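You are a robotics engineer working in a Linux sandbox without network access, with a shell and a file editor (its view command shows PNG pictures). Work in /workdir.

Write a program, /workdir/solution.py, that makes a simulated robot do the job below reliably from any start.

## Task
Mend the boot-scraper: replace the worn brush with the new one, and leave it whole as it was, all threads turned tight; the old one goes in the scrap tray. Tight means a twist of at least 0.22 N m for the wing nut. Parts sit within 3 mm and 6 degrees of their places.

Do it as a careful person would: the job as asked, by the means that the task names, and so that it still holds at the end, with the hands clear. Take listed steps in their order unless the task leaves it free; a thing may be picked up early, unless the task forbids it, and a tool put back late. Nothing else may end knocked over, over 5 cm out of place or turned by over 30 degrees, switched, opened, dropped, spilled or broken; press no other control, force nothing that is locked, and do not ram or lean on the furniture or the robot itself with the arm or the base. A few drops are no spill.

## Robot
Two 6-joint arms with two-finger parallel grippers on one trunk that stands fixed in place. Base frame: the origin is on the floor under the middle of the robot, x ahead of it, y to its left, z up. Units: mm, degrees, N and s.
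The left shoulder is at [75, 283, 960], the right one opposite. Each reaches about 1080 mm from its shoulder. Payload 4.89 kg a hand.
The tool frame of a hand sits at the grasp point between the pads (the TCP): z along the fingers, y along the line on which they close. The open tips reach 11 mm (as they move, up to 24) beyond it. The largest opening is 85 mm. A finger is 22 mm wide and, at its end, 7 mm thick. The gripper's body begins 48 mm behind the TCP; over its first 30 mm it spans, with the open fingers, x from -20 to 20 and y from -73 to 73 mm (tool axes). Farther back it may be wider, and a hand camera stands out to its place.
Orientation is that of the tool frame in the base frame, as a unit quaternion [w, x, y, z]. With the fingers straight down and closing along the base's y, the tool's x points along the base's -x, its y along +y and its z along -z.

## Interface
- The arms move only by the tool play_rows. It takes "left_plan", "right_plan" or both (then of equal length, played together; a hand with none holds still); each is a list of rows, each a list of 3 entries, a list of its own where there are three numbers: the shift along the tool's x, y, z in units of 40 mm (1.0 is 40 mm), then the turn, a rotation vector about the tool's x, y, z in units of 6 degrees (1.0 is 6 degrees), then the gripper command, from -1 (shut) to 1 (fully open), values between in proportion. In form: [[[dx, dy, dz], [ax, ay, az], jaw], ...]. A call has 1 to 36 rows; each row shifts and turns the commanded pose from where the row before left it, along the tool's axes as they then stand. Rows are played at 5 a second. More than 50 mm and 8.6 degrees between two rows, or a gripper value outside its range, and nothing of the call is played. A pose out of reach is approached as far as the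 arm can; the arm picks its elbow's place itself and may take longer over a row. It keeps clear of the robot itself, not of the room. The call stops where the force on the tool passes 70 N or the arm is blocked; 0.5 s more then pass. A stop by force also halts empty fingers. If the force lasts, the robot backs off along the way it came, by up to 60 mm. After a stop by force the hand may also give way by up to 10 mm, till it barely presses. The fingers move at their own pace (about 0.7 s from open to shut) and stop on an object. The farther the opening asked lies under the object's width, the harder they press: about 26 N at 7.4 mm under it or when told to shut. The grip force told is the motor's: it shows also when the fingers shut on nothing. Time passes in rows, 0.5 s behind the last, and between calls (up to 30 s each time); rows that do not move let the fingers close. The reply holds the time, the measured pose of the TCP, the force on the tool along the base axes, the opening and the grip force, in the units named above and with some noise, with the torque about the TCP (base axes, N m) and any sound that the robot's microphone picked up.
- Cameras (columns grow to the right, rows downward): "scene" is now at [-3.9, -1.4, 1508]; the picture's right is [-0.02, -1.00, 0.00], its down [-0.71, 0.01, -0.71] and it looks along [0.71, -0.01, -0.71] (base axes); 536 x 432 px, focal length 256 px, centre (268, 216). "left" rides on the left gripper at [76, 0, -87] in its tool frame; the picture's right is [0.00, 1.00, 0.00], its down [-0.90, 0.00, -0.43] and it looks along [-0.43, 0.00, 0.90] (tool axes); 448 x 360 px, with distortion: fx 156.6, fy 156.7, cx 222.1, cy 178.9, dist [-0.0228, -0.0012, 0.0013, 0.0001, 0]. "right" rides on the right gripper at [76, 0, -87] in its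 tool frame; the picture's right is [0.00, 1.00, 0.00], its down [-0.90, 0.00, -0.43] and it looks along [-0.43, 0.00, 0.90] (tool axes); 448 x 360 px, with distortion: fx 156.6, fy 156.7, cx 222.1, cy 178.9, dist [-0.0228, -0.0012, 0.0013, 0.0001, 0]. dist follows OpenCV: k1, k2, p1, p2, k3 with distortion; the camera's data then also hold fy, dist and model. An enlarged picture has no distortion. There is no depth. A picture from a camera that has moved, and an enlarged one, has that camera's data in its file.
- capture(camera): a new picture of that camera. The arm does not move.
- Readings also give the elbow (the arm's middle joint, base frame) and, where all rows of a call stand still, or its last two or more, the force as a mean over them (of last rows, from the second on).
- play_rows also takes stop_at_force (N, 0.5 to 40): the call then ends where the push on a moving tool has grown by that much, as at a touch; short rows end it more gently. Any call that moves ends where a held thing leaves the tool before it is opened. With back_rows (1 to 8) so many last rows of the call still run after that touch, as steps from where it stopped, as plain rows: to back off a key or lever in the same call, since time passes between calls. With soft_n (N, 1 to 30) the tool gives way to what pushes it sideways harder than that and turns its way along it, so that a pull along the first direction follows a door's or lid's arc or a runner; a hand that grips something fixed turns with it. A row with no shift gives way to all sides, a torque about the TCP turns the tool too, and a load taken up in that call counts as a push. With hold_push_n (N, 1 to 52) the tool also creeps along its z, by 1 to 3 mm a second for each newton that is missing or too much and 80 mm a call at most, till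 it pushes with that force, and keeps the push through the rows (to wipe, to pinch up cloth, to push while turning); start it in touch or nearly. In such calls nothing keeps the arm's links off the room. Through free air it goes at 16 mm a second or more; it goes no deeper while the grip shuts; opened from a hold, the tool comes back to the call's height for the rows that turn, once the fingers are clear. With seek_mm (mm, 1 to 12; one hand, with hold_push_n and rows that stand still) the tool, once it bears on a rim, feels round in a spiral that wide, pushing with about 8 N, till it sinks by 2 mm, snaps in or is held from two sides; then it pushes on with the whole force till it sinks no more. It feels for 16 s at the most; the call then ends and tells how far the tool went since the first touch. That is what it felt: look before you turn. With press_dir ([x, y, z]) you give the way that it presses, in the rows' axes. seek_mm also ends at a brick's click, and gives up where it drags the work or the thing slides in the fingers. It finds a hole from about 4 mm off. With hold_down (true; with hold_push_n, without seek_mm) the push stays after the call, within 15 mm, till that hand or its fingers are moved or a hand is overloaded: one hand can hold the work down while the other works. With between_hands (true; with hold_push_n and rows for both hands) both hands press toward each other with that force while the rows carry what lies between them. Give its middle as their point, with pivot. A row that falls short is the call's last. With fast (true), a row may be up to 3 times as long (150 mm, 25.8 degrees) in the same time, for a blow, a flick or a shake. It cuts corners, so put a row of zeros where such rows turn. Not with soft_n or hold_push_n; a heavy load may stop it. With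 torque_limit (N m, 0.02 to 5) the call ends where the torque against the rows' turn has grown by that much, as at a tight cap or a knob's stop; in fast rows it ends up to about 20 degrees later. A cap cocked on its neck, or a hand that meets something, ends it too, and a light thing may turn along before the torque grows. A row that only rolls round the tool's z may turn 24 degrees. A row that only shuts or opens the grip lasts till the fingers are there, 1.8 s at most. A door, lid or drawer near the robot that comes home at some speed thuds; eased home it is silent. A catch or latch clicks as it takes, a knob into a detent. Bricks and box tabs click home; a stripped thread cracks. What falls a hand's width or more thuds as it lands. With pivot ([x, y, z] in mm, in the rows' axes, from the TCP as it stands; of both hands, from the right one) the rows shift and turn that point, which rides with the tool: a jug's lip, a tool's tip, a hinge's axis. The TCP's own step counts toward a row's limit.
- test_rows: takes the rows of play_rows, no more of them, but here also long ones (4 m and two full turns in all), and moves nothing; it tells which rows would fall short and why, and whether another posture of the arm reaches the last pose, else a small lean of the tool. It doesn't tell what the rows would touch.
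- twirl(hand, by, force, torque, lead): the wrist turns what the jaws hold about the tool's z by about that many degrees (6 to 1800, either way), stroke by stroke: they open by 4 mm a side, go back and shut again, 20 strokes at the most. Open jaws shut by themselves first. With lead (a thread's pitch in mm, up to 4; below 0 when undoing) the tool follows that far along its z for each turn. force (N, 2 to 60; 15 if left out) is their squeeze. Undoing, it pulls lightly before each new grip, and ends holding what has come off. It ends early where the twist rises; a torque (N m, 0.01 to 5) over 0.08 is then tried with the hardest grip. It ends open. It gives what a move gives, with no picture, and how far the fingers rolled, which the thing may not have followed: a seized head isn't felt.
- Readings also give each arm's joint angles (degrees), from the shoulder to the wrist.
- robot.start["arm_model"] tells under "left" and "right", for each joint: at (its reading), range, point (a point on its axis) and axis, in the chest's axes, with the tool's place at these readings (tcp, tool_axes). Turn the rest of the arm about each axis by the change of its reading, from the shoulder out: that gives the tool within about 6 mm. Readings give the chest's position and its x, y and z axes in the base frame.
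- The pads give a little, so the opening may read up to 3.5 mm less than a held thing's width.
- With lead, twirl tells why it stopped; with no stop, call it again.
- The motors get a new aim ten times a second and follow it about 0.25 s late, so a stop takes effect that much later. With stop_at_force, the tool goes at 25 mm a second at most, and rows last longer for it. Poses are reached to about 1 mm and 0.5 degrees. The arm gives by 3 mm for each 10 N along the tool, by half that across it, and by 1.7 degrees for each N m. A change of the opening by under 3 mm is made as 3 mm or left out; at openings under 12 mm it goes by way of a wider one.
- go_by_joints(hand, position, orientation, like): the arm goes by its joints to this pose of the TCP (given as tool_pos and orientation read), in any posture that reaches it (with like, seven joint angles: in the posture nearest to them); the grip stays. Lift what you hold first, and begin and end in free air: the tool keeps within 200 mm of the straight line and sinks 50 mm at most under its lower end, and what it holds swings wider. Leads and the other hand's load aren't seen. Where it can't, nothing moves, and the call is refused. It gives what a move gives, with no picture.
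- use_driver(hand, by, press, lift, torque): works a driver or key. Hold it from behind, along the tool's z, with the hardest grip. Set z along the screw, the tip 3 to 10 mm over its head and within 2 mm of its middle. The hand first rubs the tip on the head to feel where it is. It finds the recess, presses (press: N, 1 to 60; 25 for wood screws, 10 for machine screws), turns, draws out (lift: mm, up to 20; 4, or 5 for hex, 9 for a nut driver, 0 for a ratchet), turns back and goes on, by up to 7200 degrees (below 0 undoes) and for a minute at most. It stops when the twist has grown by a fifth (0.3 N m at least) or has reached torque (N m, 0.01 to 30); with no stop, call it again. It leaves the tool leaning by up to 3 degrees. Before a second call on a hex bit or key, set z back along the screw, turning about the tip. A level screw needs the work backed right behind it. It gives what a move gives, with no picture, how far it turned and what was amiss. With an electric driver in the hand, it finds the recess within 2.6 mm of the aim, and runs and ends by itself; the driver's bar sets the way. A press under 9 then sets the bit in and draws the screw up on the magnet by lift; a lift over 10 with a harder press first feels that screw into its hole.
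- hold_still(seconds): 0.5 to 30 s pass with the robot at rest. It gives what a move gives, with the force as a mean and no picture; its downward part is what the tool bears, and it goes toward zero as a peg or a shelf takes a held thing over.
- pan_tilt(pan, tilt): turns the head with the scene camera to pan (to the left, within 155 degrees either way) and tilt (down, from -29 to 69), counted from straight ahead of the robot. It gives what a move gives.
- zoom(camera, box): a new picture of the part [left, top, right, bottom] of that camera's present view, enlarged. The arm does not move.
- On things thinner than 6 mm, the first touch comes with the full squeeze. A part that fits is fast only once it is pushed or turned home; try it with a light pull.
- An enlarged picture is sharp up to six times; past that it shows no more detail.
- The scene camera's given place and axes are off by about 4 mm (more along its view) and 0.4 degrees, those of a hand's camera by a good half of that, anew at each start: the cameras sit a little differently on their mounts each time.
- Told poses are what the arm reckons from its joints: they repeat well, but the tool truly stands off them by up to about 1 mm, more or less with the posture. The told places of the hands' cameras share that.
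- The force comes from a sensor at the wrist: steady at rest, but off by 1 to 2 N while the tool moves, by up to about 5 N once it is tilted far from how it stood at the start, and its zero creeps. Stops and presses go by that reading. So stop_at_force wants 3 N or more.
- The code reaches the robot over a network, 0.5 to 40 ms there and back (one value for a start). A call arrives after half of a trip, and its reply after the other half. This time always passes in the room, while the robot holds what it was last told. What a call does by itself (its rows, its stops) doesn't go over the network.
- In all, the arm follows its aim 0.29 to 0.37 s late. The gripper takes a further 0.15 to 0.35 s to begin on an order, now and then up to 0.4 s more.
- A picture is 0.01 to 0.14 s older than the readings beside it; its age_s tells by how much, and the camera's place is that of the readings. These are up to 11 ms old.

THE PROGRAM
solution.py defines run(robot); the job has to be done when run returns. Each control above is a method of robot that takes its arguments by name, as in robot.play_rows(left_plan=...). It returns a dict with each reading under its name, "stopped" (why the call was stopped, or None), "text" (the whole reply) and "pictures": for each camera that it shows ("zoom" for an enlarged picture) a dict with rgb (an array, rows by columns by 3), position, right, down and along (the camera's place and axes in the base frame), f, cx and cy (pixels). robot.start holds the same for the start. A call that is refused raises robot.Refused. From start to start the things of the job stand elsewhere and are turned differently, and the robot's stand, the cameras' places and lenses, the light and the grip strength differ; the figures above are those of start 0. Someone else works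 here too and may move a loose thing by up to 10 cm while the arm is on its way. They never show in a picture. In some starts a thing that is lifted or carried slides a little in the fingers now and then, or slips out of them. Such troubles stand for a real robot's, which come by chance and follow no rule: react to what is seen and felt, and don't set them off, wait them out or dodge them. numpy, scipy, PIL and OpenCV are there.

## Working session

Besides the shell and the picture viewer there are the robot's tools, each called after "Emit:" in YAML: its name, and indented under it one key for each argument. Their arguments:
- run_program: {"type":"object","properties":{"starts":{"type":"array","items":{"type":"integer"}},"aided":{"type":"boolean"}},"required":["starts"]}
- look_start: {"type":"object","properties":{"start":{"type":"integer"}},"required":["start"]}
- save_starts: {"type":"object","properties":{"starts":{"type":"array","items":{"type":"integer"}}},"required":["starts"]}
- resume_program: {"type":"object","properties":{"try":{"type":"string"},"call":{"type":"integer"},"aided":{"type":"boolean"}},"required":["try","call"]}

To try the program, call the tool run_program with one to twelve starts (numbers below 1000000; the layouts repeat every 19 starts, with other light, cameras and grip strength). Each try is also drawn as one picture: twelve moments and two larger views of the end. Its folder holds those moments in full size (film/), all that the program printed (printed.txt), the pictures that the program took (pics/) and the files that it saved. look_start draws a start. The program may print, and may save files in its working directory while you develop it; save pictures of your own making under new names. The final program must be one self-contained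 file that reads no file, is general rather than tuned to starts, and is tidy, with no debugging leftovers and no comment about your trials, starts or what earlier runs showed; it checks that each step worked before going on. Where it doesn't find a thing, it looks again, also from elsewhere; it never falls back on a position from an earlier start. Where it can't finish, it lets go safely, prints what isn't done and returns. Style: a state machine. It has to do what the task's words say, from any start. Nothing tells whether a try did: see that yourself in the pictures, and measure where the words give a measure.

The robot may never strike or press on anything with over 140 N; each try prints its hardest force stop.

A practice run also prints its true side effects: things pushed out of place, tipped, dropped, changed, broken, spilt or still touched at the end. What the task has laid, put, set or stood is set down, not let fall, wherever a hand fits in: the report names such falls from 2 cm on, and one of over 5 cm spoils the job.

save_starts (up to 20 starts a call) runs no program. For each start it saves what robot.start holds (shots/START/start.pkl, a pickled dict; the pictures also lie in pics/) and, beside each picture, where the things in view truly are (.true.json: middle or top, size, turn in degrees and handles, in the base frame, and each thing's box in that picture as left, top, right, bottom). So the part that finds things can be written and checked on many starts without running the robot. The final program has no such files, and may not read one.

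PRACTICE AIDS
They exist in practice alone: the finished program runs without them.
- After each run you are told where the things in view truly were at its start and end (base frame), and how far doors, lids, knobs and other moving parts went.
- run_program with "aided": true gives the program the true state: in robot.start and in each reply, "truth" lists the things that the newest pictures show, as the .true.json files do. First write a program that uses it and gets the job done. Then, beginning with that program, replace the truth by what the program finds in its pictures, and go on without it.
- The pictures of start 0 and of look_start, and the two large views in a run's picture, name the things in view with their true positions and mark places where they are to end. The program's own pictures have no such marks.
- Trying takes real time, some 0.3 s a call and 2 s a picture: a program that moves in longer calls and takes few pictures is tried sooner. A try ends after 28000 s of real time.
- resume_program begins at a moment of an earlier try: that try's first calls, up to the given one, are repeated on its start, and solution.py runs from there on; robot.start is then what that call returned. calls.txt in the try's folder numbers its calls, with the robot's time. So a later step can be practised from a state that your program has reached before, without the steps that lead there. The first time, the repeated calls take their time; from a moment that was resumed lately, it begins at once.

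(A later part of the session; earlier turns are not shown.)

```bash
cd /workdir && cat src/e_arm.py src/f_things.py src/fr_grips.py
```

```text
# ---------------------------------------------------------------- the arms

OPEN = 85.0
ARM_LENGTH, WRIST_OFFSET, WRIST_LINK, HAND_LENGTH = 817.0, 134.0, 100.0, 242.0
CAMERA_MIDDLE, CAMERA_RADIUS = (76, 0, -95), 36.0
WRIST_TURN = 165.0          # either way from the arm's plane
TRAVEL_HEIGHT = 150.0       # of an empty hand over the scraper
WAY_OUT = 70.0              # of the open fingers from a part
MOST_SLIDE = 35.0           # of a part between the fingers, before it falls


def way_out(tool):
    """The steepest way up along the pads."""
    way = UP - tool[2, 1] * tool[:3, 1]
    return way / np.linalg.norm(way)


class Arm:
    """One arm with its gripper and camera."""

    def __init__(self, robot, side):
        self.robot, self.side = robot, side
        self.sign = 1 if side == "left" else -1
        self.shoulder = np.add(robot.start["chest position"], robot.start["arm_model"][side]["point"][0])
        self.reading = robot.start
        self.lead = np.eye(4)
        self.opening = OPEN
        self.bench = BENCH_HEIGHT
        self.mount = np.zeros(6)
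        self.calibrated = False
        self.resting = False
        self.held = None
        self.tallest = STUD_TOP
        self.side_limit = np.inf
        self.lens = View(robot.start["pictures"][side], self.bench, self.mount)
        self.lens.told = inverse(self.tool) @ self.lens.told

    def read(self, name):
        return np.array(self.reading[f"{self.side}_{name}"], float)

    @property
    def tool(self):
        tool = pose(self.read("tool_pos") - (0, 0, self.bench))
        tool[:3, :3] = Rotation.from_quat(np.roll(self.read("orientation"), -1)).as_matrix()
        return tool

    @property
    def aim(self):
        """The commanded pose. The tool follows it in steps of about a millimetre and half a degree."""
        return self.tool @ self.lead

    @property
    def width(self):
        return float(self.read("grip_width"))

    # reach

    def wrist(self, tool):
        """The wrist as seen from the shoulder, and the bearing of the arm's plane."""
        wrist = apply(tool, (0, 0, -HAND_LENGTH)) + (0, 0, self.bench) - self.shoulder
        aside = np.arcsin(min(WRIST_OFFSET / np.hypot(*wrist[:2]), 1.0))
        return wrist, np.degrees(np.arctan2(wrist[1], wrist[0]) + self.sign * aside)

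    def wrist_link(self, tool):
        """The direction from the forearm's end to the wrist."""
        link = np.cross(tool[:3, 2], upright((0, 0, 0), self.wrist(tool)[1])[:3, 1])
        return link / np.linalg.norm(link)

    def spare_reach(self, tool):
        wrist, bearing = self.wrist(tool)
        forearm_end = wrist - WRIST_LINK * self.wrist_link(tool)
        return ARM_LENGTH - np.hypot(forearm_end @ upright((0, 0, 0), bearing)[:3, 0], forearm_end[2])

    def stands_out(self, tool):
        return any(self.sign * middle[1] + radius > self.side_limit for middle, radius in self.joints(tool))

    def within_reach(self, tool):
        """The pose, drawn in from the side limit and toward the shoulder as far as needed."""
        while self.stands_out(tool):
            tool = shifted(tool, y=-5 * self.sign)
        while self.spare_reach(tool) < 6:
            wrist = self.wrist(tool)[0]
            tool = shifted(tool, *(-3 * wrist[:2] / np.hypot(*wrist[:2])))
        return tool

    def twist(self, tool):
        """How far the hand is turned from the arm's plane."""
        x, y, _ = self.wrist_link(tool) @ tool[:3, :3]
        return np.degrees(np.arctan2(-y, -x))

    def reaches(self, tool):
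        return self.spare_reach(tool) > 8 and abs(self.twist(tool)) < WRIST_TURN and not self.stands_out(tool)

    def comes_and_goes(self, tool):
        """Whether the hand reaches the pose, and gets away from it both upward and along the pads."""
        return all(self.reaches(shifted(tool, *WAY_OUT * way)) for way in (0 * UP, UP, way_out(tool)))

    def joints(self, tool):
        """Balls round the camera, the wrist's joints and the forearm, as middles and radii."""
        wrist = apply(tool, (0, 0, -HAND_LENGTH))
        knuckle = wrist - WRIST_LINK * self.wrist_link(tool)
        aside = self.sign * WRIST_OFFSET * upright((0, 0, 0), self.wrist(tool)[1])[:3, 1]
        forearm = np.linspace(knuckle + aside, self.shoulder - (0, 0, self.bench), 9)[:4]
        return [(apply(tool, CAMERA_MIDDLE), CAMERA_RADIUS), (apply(tool, (0, 0, -160)), 46.0),
                *((middle, 55.0) for middle in (wrist, knuckle, *forearm))]

    def fits(self, tool, opening, relief):
        """Whether the arm is clear of the known things with the hand at the pose."""
        return (relief.clearance(apply(tool, hand_shape(opening).points)).min() > 0 and
                all(middle[2] - radius > relief.highest(middle, radius) for middle, radius in self.joints(tool)))

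    # rows

    def row(self, shift=(0, 0, 0), turn=(0, 0, 0)):
        return [[float(mm) / 40 for mm in shift], [float(angle) / 6 for angle in turn], 2 * self.opening / OPEN - 1]

    def way_to(self, goal, step, least=1, start=None):
        """Poses along a straight line; the hand turns the way that its wrist allows."""
        ends = []
        for tool in (self.aim if start is None else start, goal):
            yaw = self.wrist(tool)[1] + self.twist(tool)
            ends.append(np.array([*tool[:3, 3], *turn_of(upright((0, 0, 0), -yaw) @ tool @ DOWN), yaw]))
        change = ends[1] - ends[0]
        needed = max(np.linalg.norm(change[:3]) / step, (np.linalg.norm(change[3:6]) + abs(change[6])) / 8, least)
        return [upright(point[:3], point[6]) @ pose(turn=point[3:6]) @ DOWN
                for point in np.linspace(*ends, int(np.ceil(needed)) + 1)[1:]]

    def reachable_way(self, goal, step):
        """The straight way, bent toward the shoulder where it leaves the arm's reach."""
        stops = [self.aim, *map(self.within_reach, self.way_to(goal, step)[:-1]), goal]
        return [tool for a, b in zip(stops, stops[1:]) for tool in self.way_to(b, step + 5, start=a)]

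    def rows_along(self, way):
        return [self.row(move[:3, 3], turn_of(move)) for move in (inverse(a) @ b for a, b in zip([self.aim, *way], way))]

    def roll_rows(self, angle, step=22.5, pitch=0.0):
        """Rows that roll the hand; a positive angle drives a right-hand thread in."""
        count = int(np.ceil(abs(angle) / step - 1e-6))
        return [self.row((0, 0, pitch * angle / 360 / count), (0, 0, angle / count)) for _ in range(count)]

    def play(self, rows, pressing=False, **options):
        """Plays rows; tells whether the stop asked for in the options ended them.

        Unless the hand ends `pressing` on something, the aim is known to lie close by the tool.
        """
        self.resting = False
        for first in range(0, len(rows), 36):
            batch, aim = rows[first:first + 36], self.aim
            try:
                self.reading = self.robot.play_rows(**{f"{self.side}_plan": batch}, **options)
            except self.robot.Refused as refusal:
                raise Trouble(f"a move was refused: {refusal}")
            stopped = self.reading["stopped"]
            for shift, turn, _ in batch:
                aim = aim @ pose(np.multiply(shift, 40), np.multiply(turn, 6))
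            self.lead = np.eye(4) if stopped or "hold_push_n" in options else inverse(self.tool) @ aim
            if not pressing:
                self.lead = pose(0.7 * self.lead[:3, 3].clip(-1, 1), 0.7 * turn_of(self.lead).clip(-0.5, 0.5))
            if self.held and (self.width < 6 or "left the tool" in (stopped or "")):
                part, self.held = self.held, None
                part.at, part.where = self.tool @ part.in_hand, "lost"
                raise Trouble(f"the {part.name} left the fingers")
            if stopped and not options:
                raise Trouble(f"the {self.side} arm was stopped: {stopped}")
            if stopped:
                return True
        return False

    # moves

    def move(self, goal, step=40.0):
        """Moves to the goal through free air, and lets the arm settle."""
        self.play(self.rows_along(self.reachable_way(goal, step)) + [self.row()])
        if np.linalg.norm(self.tool[:3, 3] - goal[:3, 3]) > 10:
            raise Trouble(f"the {self.side} hand did not get to its goal")

    def convey(self, goal):
        """Moves to the goal; with a load, slowly enough to stop at a touch."""
        if not self.held:
            self.move(goal)
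        elif self.feel(goal, 4.5 + np.linalg.norm(goal[2, :3] - self.tool[2, :3]) * 6, 15):
            raise Trouble(f"something is in the way of the {self.held.name}")

    def feel(self, goal, force, step=1.0):
        """Moves slowly toward the goal; tells whether it met that force on the way."""
        return self.play(self.rows_along(self.reachable_way(goal, step)), stop_at_force=force)

    def wiggle(self, goal, radius):
        """Creeps to the goal, stepping aside and back in eight directions on the way."""
        way = self.way_to(goal, 1.0, 32)
        asides = radius * SPOKES[9 * (np.arange(len(way)) // 4) % 24] * (np.arange(len(way)) % 4 < 2)[:, None]
        self.play(self.rows_along([shifted(tool, *aside) for tool, aside in zip(way, asides)]), pressing=True)

    def safe_height(self, tool=None):
        """The height at which the hand, turned like the tool, passes over the work with its load."""
        points = hand_shape(round(self.width)).corners
        if self.held:
            points = np.vstack([points, apply(self.held.in_hand, self.held.shape.corners)])
        depth = -(points @ (self.tool if tool is None else tool)[2, :3]).min()
        if self.held:
            return self.tallest + depth + (8 if self.held.where == "hand" else MOST_SLIDE)
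        return max(self.tallest + depth + 20, TRAVEL_HEIGHT)

    def rise(self, height=None):
        height = height or self.safe_height()
        if self.tool[2, 3] < height - 3:
            self.convey(self.within_reach(at_height(self.tool, height)))

    def travel(self, goal):
        """Goes to the goal, over the top of the work unless it is close by."""
        if distance(self.tool, goal) > 25 or angle_between(self.tool, goal) > 20:
            height = max(self.safe_height(tool) for tool in [self.tool, *self.way_to(goal, 40)])
            self.rise(height)
            if goal[2, 3] < height - 3:
                self.convey(self.within_reach(at_height(goal, height)))
        self.convey(goal)

    def grip(self, opening):
        if opening != self.opening:
            self.opening = opening
            self.play([self.row()])

    def shut_on(self, width, name):
        self.grip(0.0)
        if abs(self.width - width) > 4:
            raise Trouble(f"the fingers did not get the {name}")

    def wring(self, angle):
        """Rolls the hand a little further in, and tells the torque with which it is then held back."""
        self.play(self.roll_rows(angle) + [self.row()] * 3, pressing=True)
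        return -float(self.read("ft_torque") @ self.tool[:3, 2])

    # camera

    def blockers(self, tool, load):
        """The solids that hide things from the camera."""
        solids = placed(hand_shape(round(self.width)).solids, tool, 1.2)
        return solids + (placed(load.shape.solids, tool @ load.in_hand) if load else [])

    def best_view(self, tools, points):
        """The first of the poses from which the camera sees nearly as many of the points as from any."""
        self.lens.blockers = self.blockers(np.eye(4), self.held)
        shares = np.array([self.lens.sees(apply(inverse(tool), points)).mean() for tool in tools])
        return tools[np.argmax(shares >= 0.85 * shares.max())]

    def look(self, points=None, margin=0.0, past_load=True):
        """A picture: the whole view, or enlarged round the points. Its camera is placed by the tool's reading."""
        if points is None:
            picture = self.robot.capture(camera=self.side)["pictures"][self.side]
        else:
            box = self.lens.box_round(apply(inverse(self.tool), points), margin)
            picture = self.robot.zoom(camera=self.side, box=box)["pictures"]["zoom"]
        view = View(picture, self.bench, self.mount, self.blockers(self.tool, past_load and self.held))
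        view.told[:3, 3] += (self.tool - view.told @ inverse(self.lens.told))[:3, 3]
        return view

    def aimed_at(self, tool, point, ahead, aside=(0, 0)):
        """The pose shifted so that the camera has the point that far ahead of it, then by `aside`."""
        camera = (tool @ self.lens.camera())[:2, 3]
        backward = tool[:2, 0] / np.hypot(*tool[:2, 0])
        return self.within_reach(shifted(tool, *(point[:2] + ahead * backward + aside[:2] - camera)))


# ---------------------------------------------------------------- the things of the job

@dataclass(frozen=True)
class Kind:
    """How a kind of part is taken."""
    width: float            # between the pads
    opening: float          # of the fingers round it
    grip_height: float      # of the tool over its foot
    grip_yaws: tuple
    hover: float            # of the tool over the grip, for a look
    press: float            # that tells that it has come down
    leans: tuple            # of the tool, to gain reach
    parking: tuple          # its place by the scraper, on the side of positive y
    room: float             # of bare bench that it needs all round
    pinches: tuple          # makeshift grips: a point between the pads, the axis across them, the width
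    rests: tuple            # stable attitudes, upright first: what points up, and from how far off it settles
    holes: tuple = ((0, 0, 0),)


NUT = Kind(40.0, 58.0, 25.0, (90, -90), 35.0, 3.0, (0,), (-65, 200), 14.0,
           pinches=(((0, 0, 14), 0, 40), ((0, 0, 6), 1, 16), ((0, 0, 11), 2, 22)),
           rests=(((0, 0, 1), 25), ((0, 0.891, -0.454), 20), ((0, -0.891, -0.454), 20)))
BLOCK = Kind(54.0, 70.0, 58.0, (0,), 70.0, 4.0, (0, -10, 10, -16, 16), (0, 186), 7.0,
             pinches=(((0, 0, 35), 1, 54), ((0, 0, 52), 1, 54), ((0, 0, 18), 1, 54), ((11.5, 0, 46), 0, 63),
                      ((0, 0, 12), 0, 40), ((0, 0, 35), 2, 70)),
             rests=(((0, 0, 1), 15), ((1, 0, 0), 20), ((0, 1, 0), 15), ((0, -1, 0), 15)))
BRUSH = Kind(54.0, 66.0, 25.0, (0, 180), 130.0, 7.0, (0, 10, 15, 20, 25, 30), (-20, 400), 7.0,
             pinches=(*(((x, 0, 9), 1, 54) for x in (0, -35, 35)),
                      *(((x, y, 21), 2, 42) for x in (0, -35, 35) for y in (-14, 14))),
             rests=(((0, 0, 1), 45), ((0, 1, 0), 30), ((0, -1, 0), 30)),
             holes=((-STUD_OFFSET, 0, 0), (STUD_OFFSET, 0, 0)))
HUB_WIDTH, HUB_OPENING, HUB_GRIP_HEIGHT = 16.0, 52.0, 26.5


class Thing:
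    """Something on the bench. `period` is the turn after which it looks the same,
    and `likeness` how well its colours have to match for it to count as found."""

    def __init__(self, name, shape, period, likeness=0.38):
        self.name, self.shape, self.period, self.likeness = name, shape, period, likeness
        self.at = None
        self.measured = False

    def corners(self):
        return apply(self.at, self.shape.corners)

    def middle(self):
        return apply(self.at, self.shape.centre)


class Part(Thing):
    """A part of the scraper. `seat` is its place in the scraper's axes; `stud` is +1, -1 or 0 for both.

    `where` is "seat", "thread", "hand", "bench" or "tray"; after a mishap also "lost" (to be searched for),
    "astray" (found, but not put there) or "askew" (in a makeshift grip).
    """

    def __init__(self, name, kind, shape, arm, stud, height, where="seat"):
        super().__init__(name, shape, 360 // len(kind.grip_yaws))
        self.kind, self.arm, self.stud, self.where = kind, arm, stud, where
        self.seat = upright((0, stud * STUD_OFFSET, height), 0 if kind is NUT else -90 * (stud or 1))
        self.hand_yaw = {NUT: 90, BLOCK: -90 * stud, BRUSH: 90 * arm.sign}[kind]     # over the seat
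        self.parking = None
        self.in_hand = None
        self.grip = None
        self.tufts = None

    def top(self):
        """How high the work may stand, with this part wherever it is."""
        if self.where == "lost":
            return max(2 * self.shape.radius, STUD_TOP + 2 * self.shape.centre[2])
        return max(self.corners()[:, 2].max() if self.where == "astray" else 0, STUD_TOP)

    def feet(self):
        """The heights of the held part's holes, at their lower rims."""
        return apply(self.arm.tool @ self.in_hand, self.kind.holes)[:, 2]


# ---------------------------------------------------------------- makeshift grips

MOST_LEAN = 65
PAD_SPOTS = sorted(itertools.product((19, 13, 9, 6, 4, 2.5), (0, -5, 5, -8, 8)),      # from the tip and the middle
                   key=lambda spot: (-min(spot[0], 11 - abs(spot[1])), abs(spot[1]) - spot[0]))


@dataclass
class Grip:
    tool: np.ndarray
    in_hand: np.ndarray
    width: float
    cost: float

    @property
    def opening(self):
        return min(self.width + 12, OPEN)


def hand_frames(part):
    """The tool at each pinch's point, at all leans. A pinch that is nearly level may also be taken level."""
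    for point, axis, width in part.kind.pinches:
        middle = apply(part.at, point)
        hinge, angle = tipping(part.at[:3, axis], UP)
        slope = angle - 90
        for righted in [0] * int(abs(slope) < 50) + [slope] * int(3 < abs(slope) < 30):
            at = pose(middle, righted * hinge) @ pose(-middle) @ part.at
            for sign, lean in itertools.product((1, -1), range(-60, 61, 6)):
                tool = pose(middle)
                tool[:3, :3] = np.column_stack([-sign * hinge, sign * at[:3, axis], np.cross(at[:3, axis], hinge)])
                tool = tool @ pose(turn=(0, lean, 0))
                cost = 0.4 * (np.linalg.norm(point - part.shape.centre) + abs(righted) + tilt_of(tool @ DOWN))
                yield Grip(tool, inverse(tool) @ at, width, cost)


def deepest_grip(part, frame, relief):
    """The frame, shifted to get as much of the pads on the part as there is room for; None if there is none."""
    arm, width, opening = part.arm, frame.width, frame.opening
    for depth, aside in PAD_SPOTS:
        tool = frame.tool @ pose((aside, 0, depth - fingertip_reach(width)))
        spare = relief.clearance(apply(tool, hand_shape(width).points)).min() - 0.3
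        tool = shifted(tool, *-np.clip(spare, 0, 4) * way_out(tool))
        if arm.fits(tool, width, relief) and arm.comes_and_goes(tool):
            in_hand = inverse(tool) @ frame.tool @ frame.in_hand
            way_in = [shifted(tool, *back * way_out(tool)) for back in (0, 12, 25, 45, 70, 110)]
            hands = [(inverse(in_hand), width + 3)] + [(inverse(part.at) @ at, opening) for at in way_in]
            if (all(arm.fits(at, opening, relief) for at in way_in) and
                    all(gap(apply(at, hand_shape(size).points), part.shape.solids).min() > 0.5 for at, size in hands)):
                return Grip(tool, in_hand, width, frame.cost + 1.5 * (19 - depth + abs(aside)))
    return None


def way_down(part, grip):
    """How the part, held like this, is best let go over the origin: its pose, and how far that is from ideal."""
    in_hand, hand = grip.in_hand, hand_shape(grip.opening).corners
    load, centre = apply(in_hand, part.shape.corners), apply(in_hand, part.shape.centre)
    for rank, (up, tolerance) in enumerate(part.kind.rests):
        axis, angle = tipping(in_hand[:3, :3] @ up, -UP)
        for tipped in range(0, tolerance + 1, 5):
            lean = max(angle - tipped, 0)
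            tool = DOWN @ pose(turn=lean * axis)
            foot = apply(tool, load)[:, 2].min()
            lowest = min(apply(tool, hand)[:, 2].min() + 1, apply(tool, CAMERA_MIDDLE)[2] - CAMERA_RADIUS - 1)
            fall = apply(tool, centre)[2] - foot + ((part.shape.corners - part.shape.centre) @ up).min()
            if lean <= MOST_LEAN and lowest > foot - 2 and fall < 16:
                at = shifted(tool, *-apply(tool, centre)[:2], -foot) @ in_hand
                return at, 100 * min(rank, 1) + tipped + 0.3 * lean
    return None, np.inf


def makeshift_grips(part, relief, overreach):
    """The grips in which the part can be taken and let go again, the best first; close ones by chance."""
    grips = filter(None, (deepest_grip(part, frame, relief) for frame in hand_frames(part)))
    rated = [(grip.cost + way_down(part, grip)[1] + 3 * overreach(grip.tool) + RANDOM.uniform(0, 6), grip) for grip in grips]
    return [grip for cost, grip in sorted(rated, key=lambda pair: pair[0]) if cost < np.inf]


def way_to_draw(part, relief, middle_x):
    """The shut hand on top of the part, and a shift that takes both into the open and toward `middle_x`."""
    arm, points = part.arm, apply(part.at, part.shape.points)
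    middle, tips, sunk = points.mean(0), hand_shape(0).solids[::2], min(relief.clearance(points).min(), 0)
    around = middle + np.concatenate([(part.shape.radius + more) * SPOKES for more in (5, 15, 25, 35)])
    shifts = sorted((shift for shift in 35 * SPOKES
                     if all(relief.clearance(points + share * shift).min() > sunk - 2 for share in (0.3, 0.6, 1))),
                    key=lambda shift: (relief.clearance(around + shift) < -0.5 * middle[2]).sum()
                    + 0.4 * max(abs(middle[0] + shift[0] - middle_x), 60) + RANDOM.uniform(0, 4))
    for shift, lean, aside, yaw in itertools.product(shifts[:6], (0, -10, -20), (0, 5, 10, 15), range(-90, 91, 30)):
        tool = pose(middle + aside * shift / 35, (0, lean, 0)) @ hand_pose(0, yaw)
        local = apply(inverse(tool), points)
        under = gap(local * (1, 1, 0), tips) < 0
        if under.any():
            tool = tool @ pose((0, 0, local[under, 2].min() - fingertip_reach(0)))
            if all(arm.reaches(at) and arm.fits(at, 0, relief) for at in (tool, shifted(tool, *shift))):
                return tool, shift
    return None, None
```

```bash
cd /workdir && cat src/g_sight.py
```

```text
# ---------------------------------------------------------------- seeing where things are

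EDGE_MATCH, SURE_MATCH = 0.4, 0.6
FOUND = 0.65                # of edges and colours together
STUD = stud_shape()


class Workplace:
    """The arms, the things, and the ways of finding out where the things are."""

    def __init__(self, robot):
        self.robot = robot
        self.arms = left, right = Arm(robot, "left"), Arm(robot, "right")
        self.scraper = Thing("boot-scraper", scraper_shape(), 360, 0.55)
        self.tray = Thing("scrap tray", tray_shape(), 180, 0.45)
        self.worn = Part("worn brush", BRUSH, brush_shape("grey", "dark"), left, 0, PLATE_TOP)
        self.new = Part("new brush", BRUSH, brush_shape("wood", "gold"), right, 0, PLATE_TOP, "bench")
        self.blocks = {arm.sign: Part(f"{arm.side} side brush", BLOCK, block_shape(), arm, arm.sign,
                                      BLOCK_TOP - BLOCK_HEIGHT) for arm in self.arms}
        self.nuts = {arm.sign: Part(f"{arm.side} wing nut", NUT, nut_shape(), arm, arm.sign, BLOCK_TOP)
                     for arm in self.arms}
        self.parts = [self.worn, self.new, *self.blocks.values(), *self.nuts.values()]

    def seat(self, part):
        return self.scraper.at @ part.seat

    def stud(self, side):
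        return self.scraper.at @ pose((0, side * STUD_OFFSET, STUD_TOP))

    def note_stud(self, side, at):
        """Shifts the scraper so that this stud stands at the pose."""
        self.scraper.at = shifted(self.scraper.at, *(at[:2, 3] - self.stud(side)[:2, 3]))

    def on_a_stud(self, part):
        holes = apply(part.at, part.kind.holes)
        return any(np.hypot(*(hole - self.stud(side)[:3, 3])[:2]) < 5 and hole[2] < STUD_TOP + 1
                   for hole in holes for side in (1, -1)) and tilt_of(part.at) < 10

    def in_tray(self, part):
        """Whether the part lies flat in the tray."""
        corners = apply(inverse(self.tray.at), part.corners())
        return (np.abs(corners) < (*self.tray.shape.corners.max(0)[:2], TRAY_FLOOR + part.kind.width + 5)).all()

    def relief(self, without, swell=3):
        """The relief of all that is known to stand on the bench, but for one part."""
        known = [(thing.shape, thing.at) for thing in (self.scraper, self.tray)]
        known += [(part.shape, self.seat(part) if part.where == "seat" else part.at)
                  for part in self.parts if part is not without and part.where in ("seat", "bench", "tray")]
        return Relief(known, swell)

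    def overreach(self, arm, tool):
        """How far the arm gets into the space behind the scraper, where other things stand."""
        x, y, z = apply(inverse(self.scraper.at), np.vstack(
            [apply(tool, hand_shape(OPEN).corners)] + [middle + (radius, 0, 0) for middle, radius in arm.joints(tool)])).T
        return float(((x - 95 - 0.25 * z) * (np.abs(y) < 330) * (z < 340)).max().clip(0))

    def rest(self, arm):
        """Takes the hand out of the other hand's way and out of the head's view; a load stays over the bench."""
        if not arm.resting:
            x, y = (480, 0) if self.scraper.at is None else (480, self.scraper.at[1, 3])
            if arm.held:
                arm.travel(shifted(arm.tool, *((self.scraper.at[0, 3] - 80, y + arm.sign * 420, 200) - arm.tool[:3, 3])))
            else:
                arm.travel(pose((x, y + arm.sign * 420, 0)) @ hand_pose(340))
            arm.resting = True

    # rough places

    def head_plans(self, middle, halves, cell):
        """Maps from the head's camera: as it stands, then turned."""
        corners = np.array([(middle[0] + x * halves[0], middle[1] + y * halves[1], 0)
                            for x in (-1, 1) for y in (-1, 1)])
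        for pan in (None, 0, 25, -25):
            for arm in self.arms:
                self.rest(arm)
            if pan is not None:
                self.robot.pan_tilt(pan=pan, tilt=45)
            bench = np.mean([arm.bench for arm in self.arms])
            box = View(self.robot.capture(camera="scene")["pictures"]["scene"], bench).box_round(corners, 30)
            yield Plan(View(self.robot.zoom(camera="scene", box=box)["pictures"]["zoom"], bench), middle, halves, cell)

    def plans_round(self, thing, arm):
        """Maps of the bench round the thing's last place: from the hand, the head, and the hand elsewhere."""
        middle, cell = thing.at[:2, 3].copy(), min(thing.shape.spacing, 3.0) + 0.5
        half = 150 + np.linalg.norm(thing.shape.corners[:, :2], axis=1).max()

        def from_hand(x, y):
            tool = arm.tool if arm.held else hand_pose(0)
            x = min(middle[0] + x, self.scraper.at[0, 3] + 40) - (140 if arm.held else 0)
            arm.travel(arm.within_reach(shifted(tool, *((x, middle[1] + y, 250) - tool[:3, 3]))))
            return Plan(arm.look(), middle, (half, half), cell)

        yield from_hand(0, 0)
        yield next(self.head_plans(middle, (half, half), cell))
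        for y in (140, -140):
            yield from_hand(-40, y)

    def find(self, thing, plan):
        """Takes the thing's rough place from the map, if the map shows it."""
        yaws = np.arange(-60, 61, 3) if thing is self.scraper else np.arange(0, thing.period, 4)
        at, score = plan.find(thing.shape, yaws)
        if score > thing.likeness:
            thing.at, thing.measured = at, False
        return score > thing.likeness

    def sight(self, thing, arm, close_look):
        """Measures by `close_look`; where that does not see what it expects, searches for the thing first."""
        if not (thing.measured and close_look()):
            thing.measured, last = False, thing.at
            if not any(self.find(thing, plan) and close_look() for plan in self.plans_round(thing, arm)):
                thing.at = last
                raise Trouble(f"the {thing.name} is not to be seen")
            thing.measured = True

    # lost parts

    def views_of(self, arm, middle, halves, places, height):
        """Pictures of a box from places round it, with the empty hand."""
        corners = middle + np.array(list(itertools.product((-1, 1), repeat=3))) * halves
        views = []
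        for x, y in middle[:2] + places:
            arm.travel(arm.within_reach(pose((min(x + 76, self.scraper.at[0, 3] + 30), y, 0)) @ hand_pose(height)))
            views.append(arm.look(corners))
        return views

    def guesses(self, part, relief):
        """Poses at which a lost part may lie: on its studs, then by its colours in ever wider views."""
        arm, shape, last = part.arm, part.shape, part.middle()
        if part.kind is BRUSH and distance(part.at, self.seat(part)) < 20:
            yield self.seat(part)
        for shift in ((0, 0), (-30, 280 * arm.sign), (-30, -280 * arm.sign), (-60, 0)):
            middle, halves = np.array([*last[:2] + shift, 60]), np.array([230, 230, 60])
            views = self.views_of(arm, middle, halves, [(-120, 110), (-120, -110), (0, 0)], max(arm.safe_height(), 230))
            clues, tried = [Clues(view, shape, relief) for view in views], []
            for _ in range(2):
                at, likeness = likely_poses(shape, clues, relief, middle, halves, tried)[0]
                if likeness > 0:
                    tried.append(apply(at, shape.centre))
                    yield at

    def make_out(self, part, guess, relief):
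        """Looks closely for the part about the guess; returns its pose if it is there."""
        arm, shape, middle = part.arm, part.shape, apply(guess, part.shape.centre)
        corners = apply(guess, shape.corners)
        height = max(corners[:, 2].max() + 50, 160)
        views = self.views_of(arm, middle, np.ptp(corners, axis=0) / 2 + 12, [(0, -110), (-130, 0), (0, 110)], height)
        at, matched = fit_freely(shape, guess, views)
        if part.kind is BRUSH and matched > 0.55 and distance(at, self.seat(part)) < 4 and tilt_of(at) < 7:
            return at
        clues = [Clues(view, shape, relief) for view in views]
        starts = likely_poses(shape, clues, relief, middle, 0.5 * shape.radius + 8)[::3]
        fits = [(at, matched)] + [fit_freely(shape, start, views) for start, _ in starts]
        poses, matches = np.array([at for at, _ in fits]), np.array([matched for _, matched in fits])
        merits = matches + likeness_of(shape, Rotation.from_matrix(poses[:, :3, :3]), (poses @ [*shape.centre, 1])[:, :3],
                                       clues, relief, 400)
        return poses[merits.argmax()] if merits.max() > FOUND else None

    # close looks

    def look_at(self, thing, arm, tool_for, reach=10.0, turn=6.0, rise=0.0):
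        """Measures the thing from the tool pose that `tool_for` gives for its place; tells whether it is there."""
        for _ in range(3):
            arm.travel(arm.within_reach(tool_for()))
            view = arm.look(thing.corners(), reach)
            at, matched = measure(thing.shape, thing.at, view, (reach, reach, rise, 0, 0, turn))
            if matched < EDGE_MATCH:
                return False
            near = distance(at, thing.at) < 0.7 * reach and angle_between(at, thing.at) < max(0.8 * turn, 4)
            thing.at = at
            if near or turn >= thing.period / 2:
                return True
        return False

    def look_at_stud(self, side, arm, tool):
        """Measures a stud's tip from the robot's side, past what the hand holds."""
        block, tip, reach = self.blocks[side], self.stud(side), 10.0
        tools = [arm.aimed_at(tool, tip[:3, 3], ahead, -aside * self.scraper.at[:3, 0])
                 for ahead in (45, 10, -25) for aside in (60, 90)]
        arm.travel(arm.best_view(tools, apply(tip, STUD.corners * (2, 2, 1))))
        if block.where == "seat":
            seat = self.seat(block)
            view = arm.look(apply(seat, block.shape.corners[:8]), reach)
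            at, matched = measure(block.shape, seat, view, (reach, reach, 0, 0, 0, 5))
            if matched < EDGE_MATCH:
                return False
            tip, reach = at_height(at, STUD_TOP), 2.5
        tip, matched = measure(STUD, tip, arm.look(apply(tip, STUD.corners), reach), (reach, reach, 0, 0, 0, 0))
        if matched < EDGE_MATCH:
            return False
        self.note_stud(side, tip)
        return True

    def look_at_studs(self, arm, tool):
        """Measures both studs, and with them the scraper's turn."""
        tips = {}
        for side in (arm.sign, -arm.sign):
            if not self.look_at_stud(side, arm, tool):
                return False
            tips[side] = self.stud(side)[:3, 3]
        line = tips[1] - tips[-1]
        if abs(np.linalg.norm(line) - 2 * STUD_OFFSET) > 2.5:
            return False
        middle = (tips[1] + tips[-1]) / 2
        self.scraper.at = upright((*middle[:2], 0), np.degrees(np.arctan2(-line[0], line[1])))
        return True

    def view_of_load(self, part):
        return part.arm.look(apply(part.arm.tool @ part.in_hand, part.shape.corners), 8, past_load=False)

    def fit_load(self, part, start, view, pitch, roll=0.0):
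        spread = (3, 0.8, 3, 0.5, pitch, 0.3 + roll / 3)
        return fit_edges(part.shape, start, [view], spread, part.arm.tool, (2.5, 1.6, 1.0, 0.7, 0.5, 0.4, 0.4))

    def learn_tufts(self, part):
        """Notes how the bristles look while the gripped brush still lies flat."""
        view = self.view_of_load(part)
        at, matched = self.fit_load(part, part.arm.tool @ part.in_hand, view, 0)
        self.note_load(part, at, matched)
        part.tufts = Tufts(view, at)

    def look_at_load(self, part):
        """Measures how the part sits between the fingers. If it cannot be made out there, it counts as askew."""
        view, start = self.view_of_load(part), part.arm.tool @ part.in_hand
        self.note_load(part, *(part.tufts.follow(view, start) if part.tufts else self.find_load(part, view, start)))

    def find_load(self, part, view, start):
        """Searches for a held nut or side brush by its edges: where it was, then where it may have slid."""
        roll = 0 if part.kind is BLOCK else 28 if part.arm.width < NUT.width - 10 else 6
        near, wide, fits = (2.5, 1.2, 2, 0, 2, roll), (14, 0.75, 12, 0, 20, min(roll, 6)), []
        for sunk, ranges in ((0, near), (2, wide), (22, wide)):
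            at = search_edges(part.shape, shifted(start, z=-sunk), view, ranges, part.arm.tool)
            fits.append(self.fit_load(part, at, view, 3, roll))
            if fits[-1][1] > SURE_MATCH:
                break
        return max(fits, key=lambda fit: fit[1])

    def note_load(self, part, at, matched):
        tool = part.arm.tool
        if matched < EDGE_MATCH:
            part.where, part.grip = "askew", Grip(tool, part.in_hand, part.arm.width, 0)
            raise Trouble(f"the {part.name} cannot be made out between the fingers")
        part.in_hand = inverse(tool) @ at

    def calibrate(self, arm):
        """Learns how the camera sits on the hand from views round the side brush, and the bench's height by touch."""
        block, nut = self.blocks[arm.sign], self.nuts[arm.sign]
        arm.grip(OPEN)

        def views_round():
            block.at, views, places = self.seat(block), [], []
            arm.mount[:] = 0
            for yaw, ahead in ((90, 0), (0, 0), (-90, 0), (-90, 45)):
                tool = self.scraper.at @ pose((0, arm.sign * STUD_OFFSET, 0)) @ hand_pose(TRAVEL_HEIGHT + 8, yaw)
                arm.travel(arm.within_reach(tool @ pose((-ahead / 2, -ahead, 0))))
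                views.append(arm.look(block.corners()[:8], 12))
                at, matched = measure(block.shape, block.at, views[-1], (14, 14, 0, 0, 0, 4))
                if matched < EDGE_MATCH / 2:
                    return None
                places.append(at)
            block.at = shifted(places[0], *((places[2][:3, 3] - places[0][:3, 3]) / 2))
            arm.mount[:3] = (block.at[:3, 3] - places[0][:3, 3]) @ views[0].told[:3, :3]
            return views if fit(views) else None

        def fit(views):
            block.at, matched = fit_edges(block.shape, block.at, views, (3, 3, 0, 0, 0, 2), None,
                                          (4, 3, 2, 1.2, 0.8, 0.5, 0.4), (2.5, 2.5, 2.5, 0.25, 0.25, 0.25))
            return matched > EDGE_MATCH

        seen = []
        self.sight(self.scraper, arm, lambda: seen.append(views_round()) or seen[-1])
        views = seen[-1]
        nut.at, matched = measure(nut.shape, at_height(block.at, BLOCK_TOP), views[1], (2, 2, 0, 0, 0, 90))
        if matched < EDGE_MATCH:
            raise Trouble(f"the {nut.name} is not on its side brush")
        self.scraper.at = upright(self.scraper.at[:3, 3], yaw_of(block.at @ inverse(block.seat)))
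        self.note_stud(arm.sign, nut.at)
        straddle = min((nut.at @ hand_pose(fingertip_reach(32), yaw) for yaw in (0, 180)),
                       key=lambda tool: abs(arm.twist(tool)))
        arm.travel(at_height(straddle, TRAVEL_HEIGHT + 8))
        arm.grip(32.0)
        arm.move(shifted(straddle, z=12), 15)
        if not arm.feel(shifted(straddle, z=-12), 3):
            raise Trouble(f"the fingers did not touch the {block.name}")
        error = arm.tool[2, 3] - straddle[2, 3]
        arm.bench += error
        for view in views:
            view.told[2, 3] -= error
        arm.mount[:3] += error * views[0].told[2, :3]
        arm.move(shifted(arm.tool, z=8))
        arm.calibrated = fit(views)
        if not arm.calibrated:
            raise Trouble(f"the {arm.side} camera's views do not agree")
```

```bash
cd /workdir && sed -n 1,320p src/h_job.py
```

```text
# ---------------------------------------------------------------- the job

TIGHT = 0.38                # N m; well over the least that counts as tight
GATE = 192.0                # from the scraper's middle, along the line of the studs
LOWEST_CARRY = 50.0
SIDE_ROOM = 780.0           # for the arms, from the scraper's middle: little more than the bench
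TRIES = 10                  # for each step of the agenda


class Job(Workplace):
    """The state machine. Each state is a method that returns the next state."""

    def __init__(self, robot):
        super().__init__(robot)
        nuts, blocks = self.nuts, self.blocks
        self.agenda = [(nuts[1], "bench"), (nuts[-1], "bench"), (blocks[-1], "bench"), (blocks[1], "bench"),
                       (self.worn, "tray"), (self.new, "seat"),
                       (blocks[-1], "seat"), (blocks[1], "seat"), (nuts[1], "seat"), (nuts[-1], "seat")]
        self.troubles = 0

    @property
    def part(self):
        return self.agenda[0][0]

    @property
    def goal(self):
        return self.agenda[0][1]

    @property
    def arm(self):
        return self.part.arm

    def run(self, state):
        while state:
            try:
                state = state()
            except Trouble as trouble:
                print(f"{state.__name__}: {trouble}")
                self.troubles += 1
                state = self.recover if self.troubles < TRIES else self.give_up

    # ---- states

    def survey(self):
        """Finds the scraper, the tray and the new brush with the head's camera."""
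        middle, halves = (800, 0), (400, 800)
        self.find(self.scraper, Plan(View(self.robot.start["pictures"]["scene"], BENCH_HEIGHT), middle, halves, 5))
        missing = [self.scraper, self.tray, self.new]
        for plan in self.head_plans(middle, halves, 5):
            missing = [thing for thing in missing if not self.find(thing, plan)]
            if not missing:
                for arm in self.arms:
                    arm.side_limit = arm.sign * self.scraper.at[1, 3] + SIDE_ROOM
                return self.choose
        print("Not to be found: " + ", ".join(thing.name for thing in missing))
        return self.give_up

    def choose(self):
        """Picks the state that brings the agenda's first part nearer to its goal."""
        while self.agenda and self.part.where == self.goal:
            self.agenda.pop(0)
            self.troubles = 0
        if not self.agenda:
            return self.finish
        if self.troubles >= TRIES:
            return self.give_up
        for arm in self.arms:
            if arm is not self.arm:
                self.rest(arm)
        if not self.arm.calibrated:
            return self.learn_camera
        where = self.part.where
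        self.arm.tallest = self.part.top()
        if where == "lost":
            return self.search
        if where in ("bench", "astray") and (self.hides_stud(self.part) or self.grip_for(self.part, self.part.at) is None):
            return self.take_anyhow
        if (self.goal == "bench" or where == "askew") and self.part.parking is None:
            return self.find_parking
        if where == "askew":
            return self.set_right
        if where == "hand":
            return self.put_on if self.goal == "seat" else self.lay_down
        if self.part.kind is NUT and where in ("seat", "thread"):
            return self.reach_nut
        return self.pick_up

    def learn_camera(self):
        """Calibrates the hand's camera, and measures with it what lies on its side of the bench."""
        arm = self.arm
        if arm is self.new.arm:
            self.calibrate(arm)
            self.sight(self.new, arm, lambda: self.look_at(self.new, arm, lambda: self.over(self.new, 200)))
        else:
            self.calibrate(arm)
            self.sight_tray()
        return self.choose

    def find_parking(self):
        part = self.part
        if not self.find_place(part, [part.grip if part.where == "askew" else None]):
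            raise Trouble(f"there is no bare place for the {part.name}")
        return self.choose

    def reach_nut(self):
        """Finds a nut on its stud and brings the open fingers down beside it."""
        nut, arm = self.part, self.arm
        arm.grip(HUB_OPENING)
        self.sight_nut(nut)
        hub = self.hub_grip(nut)
        arm.travel(at_height(hub, arm.tool[2, 3]))
        if arm.feel(hub, 8, 5):
            raise Trouble(f"the fingers met something beside the {nut.name}")
        return self.screw_on if self.goal == "seat" else self.unscrew

    def unscrew(self):
        nut, arm = self.part, self.arm
        for _ in range(20):
            stroke = self.take_hub(nut)
            arm.play(arm.roll_rows(stroke, pitch=THREAD_PITCH))
            self.note_turn(nut, stroke)
            if not arm.feel(shifted(arm.tool, z=10), 5):
                self.hold(nut, inverse(hand_pose(HUB_GRIP_HEIGHT)))
                return self.choose
        raise Trouble(f"the {nut.name} does not come off")

    def pick_up(self):
        """Takes an upright part in its usual grip, after a look at where it is to go."""
        part, arm, kind = self.part, self.arm, self.part.kind
        arm.grip(OPEN)
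        if self.goal == "tray":
            self.sight_tray()
        elif self.goal == "seat" and not self.on_a_stud(part):
            self.sight_studs(part)
        self.sight_part(part)
        grip = self.grip_for(part, part.at)
        if grip is None:
            raise Trouble(f"the usual grip on the {part.name} cannot be taken")
        tool = part.at @ grip
        arm.travel(arm.within_reach(at_height(tool, arm.tool[2, 3])))
        arm.grip(kind.opening)
        arm.move(at_height(tool, part.corners()[:, 2].max() + 30), 25)
        self.take(part, tool, inverse(grip), kind.width)
        if kind is BRUSH:
            self.learn_tufts(part)
        if self.on_a_stud(part):
            self.slide(part, STUD_TOP + 8)
        return self.choose

    def lay_down(self):
        """Sets the part on the bench or into the tray."""
        part, arm = self.part, self.arm
        if part.kind is NUT:
            self.look_at_load(part)
        if self.goal == "tray":
            place = self.tray_place()
            arm.travel(at_height(place @ inverse(part.in_hand), arm.safe_height()))
        else:
            place = self.turned_for(part, part.parking, 0)
            self.carry(part, place @ inverse(part.in_hand))
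        self.set_down(part, place, self.goal)
        self.sight_part(part)
        return self.choose

    def put_on(self):
        """Brings the part over its stud or studs."""
        part, arm = self.part, self.arm
        if part.kind is BRUSH:
            self.swing(part)
        else:
            self.carry(part, self.over_seat(part, 0))
        arm.travel(self.over_seat(part, STUD_TOP + 9))
        self.look_at_load(part)
        part.at = self.seat(part)
        return self.start_thread if part.kind is NUT else self.slide_down

    def slide_down(self):
        """Works a brush over the studs' tips and shoulders, then lowers it to its seat."""
        part, arm = self.part, self.arm
        for level in (STUD_TOP, STUD_SHOULDER):
            for radius in (1.3, 1.8, 2.4):
                arm.move(self.over_seat(part, level + 1.5), 4)
                arm.wiggle(self.over_seat(part, level - 4), radius)
                self.look_at_load(part)
                if part.feet().max() < level - 2.2:
                    break
            else:
                raise Trouble(f"the {part.name} does not go over a stud")
        height = part.seat[2, 3]
        self.slide(part, height + 5)
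        if not arm.feel(self.over_seat(part, height - 8), part.kind.press):
            raise Trouble(f"the {part.name} did not come down on its seat")
        self.let_go(part, "seat")
        self.sight_part(part)
        return self.choose

    def start_thread(self):
        """Sets the nut on the stud's tip, turns it under a light push, and pulls to try the thread."""
        nut, arm = self.part, self.arm
        arm.move(self.over_seat(nut, STUD_TOP + 3), 4)
        if not arm.feel(self.over_seat(nut, STUD_TOP - 5), 3):
            raise Trouble(f"the {nut.name} missed its stud")
        nut.at = upright(self.stud(nut.stud)[:3, 3], yaw_of(arm.tool @ nut.in_hand))
        arm.play(arm.roll_rows(180, 15), hold_push_n=4)
        if not arm.feel(shifted(arm.tool, z=10), 8):
            raise Trouble(f"the thread did not take the {nut.name}")
        self.note_turn(nut, 180)
        arm.held, nut.where = None, "thread"
        return self.screw_on

    def screw_on(self):
        """Runs the nut down until it bears, slowly for the last turn."""
        nut, arm = self.part, self.arm
        for _ in range(16):
            stroke = self.take_hub(nut)
            before, step = arm.twist(arm.tool), 10 if nut.at[2, 3] > BLOCK_TOP + THREAD_PITCH else 5
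            bears = arm.play(arm.roll_rows(stroke, step, THREAD_PITCH), torque_limit=0.2)
            self.note_turn(nut, before - arm.twist(arm.tool))
            if bears:
                return self.tighten
        raise Trouble(f"the {nut.name} does not come to bear")

    def tighten(self):
        """Turns on in small steps until the twist is reached, and looks that the nut sits on the side brush."""
        nut, arm = self.part, self.arm
        if arm.twist(arm.tool) < 70 - WRIST_TURN:
            self.take_hub(nut)
        twists = [0.0, 0.0]
        while min(twists[-2:]) < TIGHT:
            if len(twists) > 40 or arm.twist(arm.tool) < -WRIST_TURN or len(twists) > 12 and max(twists) < 0.12:
                raise Trouble(f"the {nut.name} does not get tight")
            twists.append(arm.wring(4 if twists[-1] < 0.2 else 2 if twists[-1] < TIGHT else 0.5))
        arm.grip(HUB_OPENING)
        self.sight_nut(nut)
        if nut.at[2, 3] > BLOCK_TOP + 2.5:
            raise Trouble(f"the {nut.name} stands over its seat")
        nut.where = "seat"
        print(f"The {nut.name} is tight: {max(twists):.2f} N m.")
        return self.choose

    def search(self):
        """Looks for a part that has fallen, has been left to settle or is not where it was left."""
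        part, arm = self.part, self.arm
        arm.grip(OPEN)
        relief, last = self.relief(part, 1), part.middle()
        for guess in self.guesses(part, relief):
            at = self.make_out(part, guess, relief)
            if at is not None:
                part.at, part.where = at, "astray"
                if part.kind is NUT and self.on_a_stud(part) and at[2, 3] < STUD_TOP - 2.5:
                    part.where = "thread"
                elif self.goal == "tray" and self.in_tray(part) and last[2] < part.middle()[2] + 20:
                    part.where = "tray"
                elif tilt_of(at) < 5 and at[2, 3] < 2.5:
                    part.at = at_height(levelled(at), 0)
                    part.where = "bench" if distance(at, self.usual_parking(part)) < 40 else "astray"
                return self.choose
        print(f"The {part.name} is not to be found.")
        return self.give_up

    def take_anyhow(self):
        """Takes a part that the usual grip cannot, in a way that lets it be set down better."""
        part, arm = self.part, self.arm
        self.troubles += 1
        if self.goal == "tray":
            self.sight_tray()
        grips = makeshift_grips(part, self.relief(part), lambda tool: self.overreach(arm, tool))
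        if not (grips and self.find_place(part, grips[:8])):
            return self.draw_out
        tool = part.grip.tool
        arm.grip(part.grip.opening)
        arm.travel(shifted(tool, *WAY_OUT * way_out(tool)))
        self.take(part, tool, part.grip.in_hand, part.grip.width)
        part.where = "askew"
        if arm.feel(shifted(arm.tool, z=45), 15, 4):
            raise Trouble(f"the {part.name} is caught on something")
        return self.choose

    def draw_out(self):
        """Draws a part that the fingers cannot get round toward the open, under their shut tips."""
        part, arm = self.part, self.arm
        tool, shift = way_to_draw(part, self.relief(part), self.scraper.at[0, 3] - 60)
        part.where = "lost"
        if tool is None:
            raise Trouble(f"the fingers cannot get at the {part.name}")
        arm.grip(0.0)
        arm.travel(shifted(tool, z=12))
        if arm.feel(shifted(tool, z=-6), 3):
            arm.play(arm.rows_along(arm.way_to(shifted(arm.tool, *shift), 2)), hold_push_n=4,
                     press_dir=list(-arm.tool[2, :3]))
        arm.rise()
        return self.choose

    def set_right(self):
        """Lets a part in a makeshift grip settle at its place, to be looked at afresh."""
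        part, arm = self.part, self.arm
        arm.travel(shifted(part.parking @ inverse(part.in_hand), z=60))
        self.set_down(part, part.parking, "lost")
        return self.choose

    def recover(self):
        """Lifts the hand clear, with the part if it still has it, to go on with a fresh look."""
        part, arm = self.part, self.arm
        if self.scraper.at is None or self.tray.at is None or self.new.at is None:
            return self.survey
        part.parking = None
        if not arm.held:
            arm.grip(min(max(arm.opening, arm.width + 20), OPEN))
        elif part.where == "hand":
            self.look_at_load(part)
            part.at = arm.tool @ part.in_hand
            if self.on_a_stud(part):
                self.slide(part, STUD_TOP + 8)
        arm.feel(arm.within_reach(at_height(arm.tool, max(arm.safe_height(), arm.tool[2, 3]))), 15, 5)
        if part.where == "hand" and self.goal == "seat":
            self.sight_studs(part)
        return self.choose

    def give_up(self):
        """Sets down what is held, takes the hands away and tells what is left."""
```

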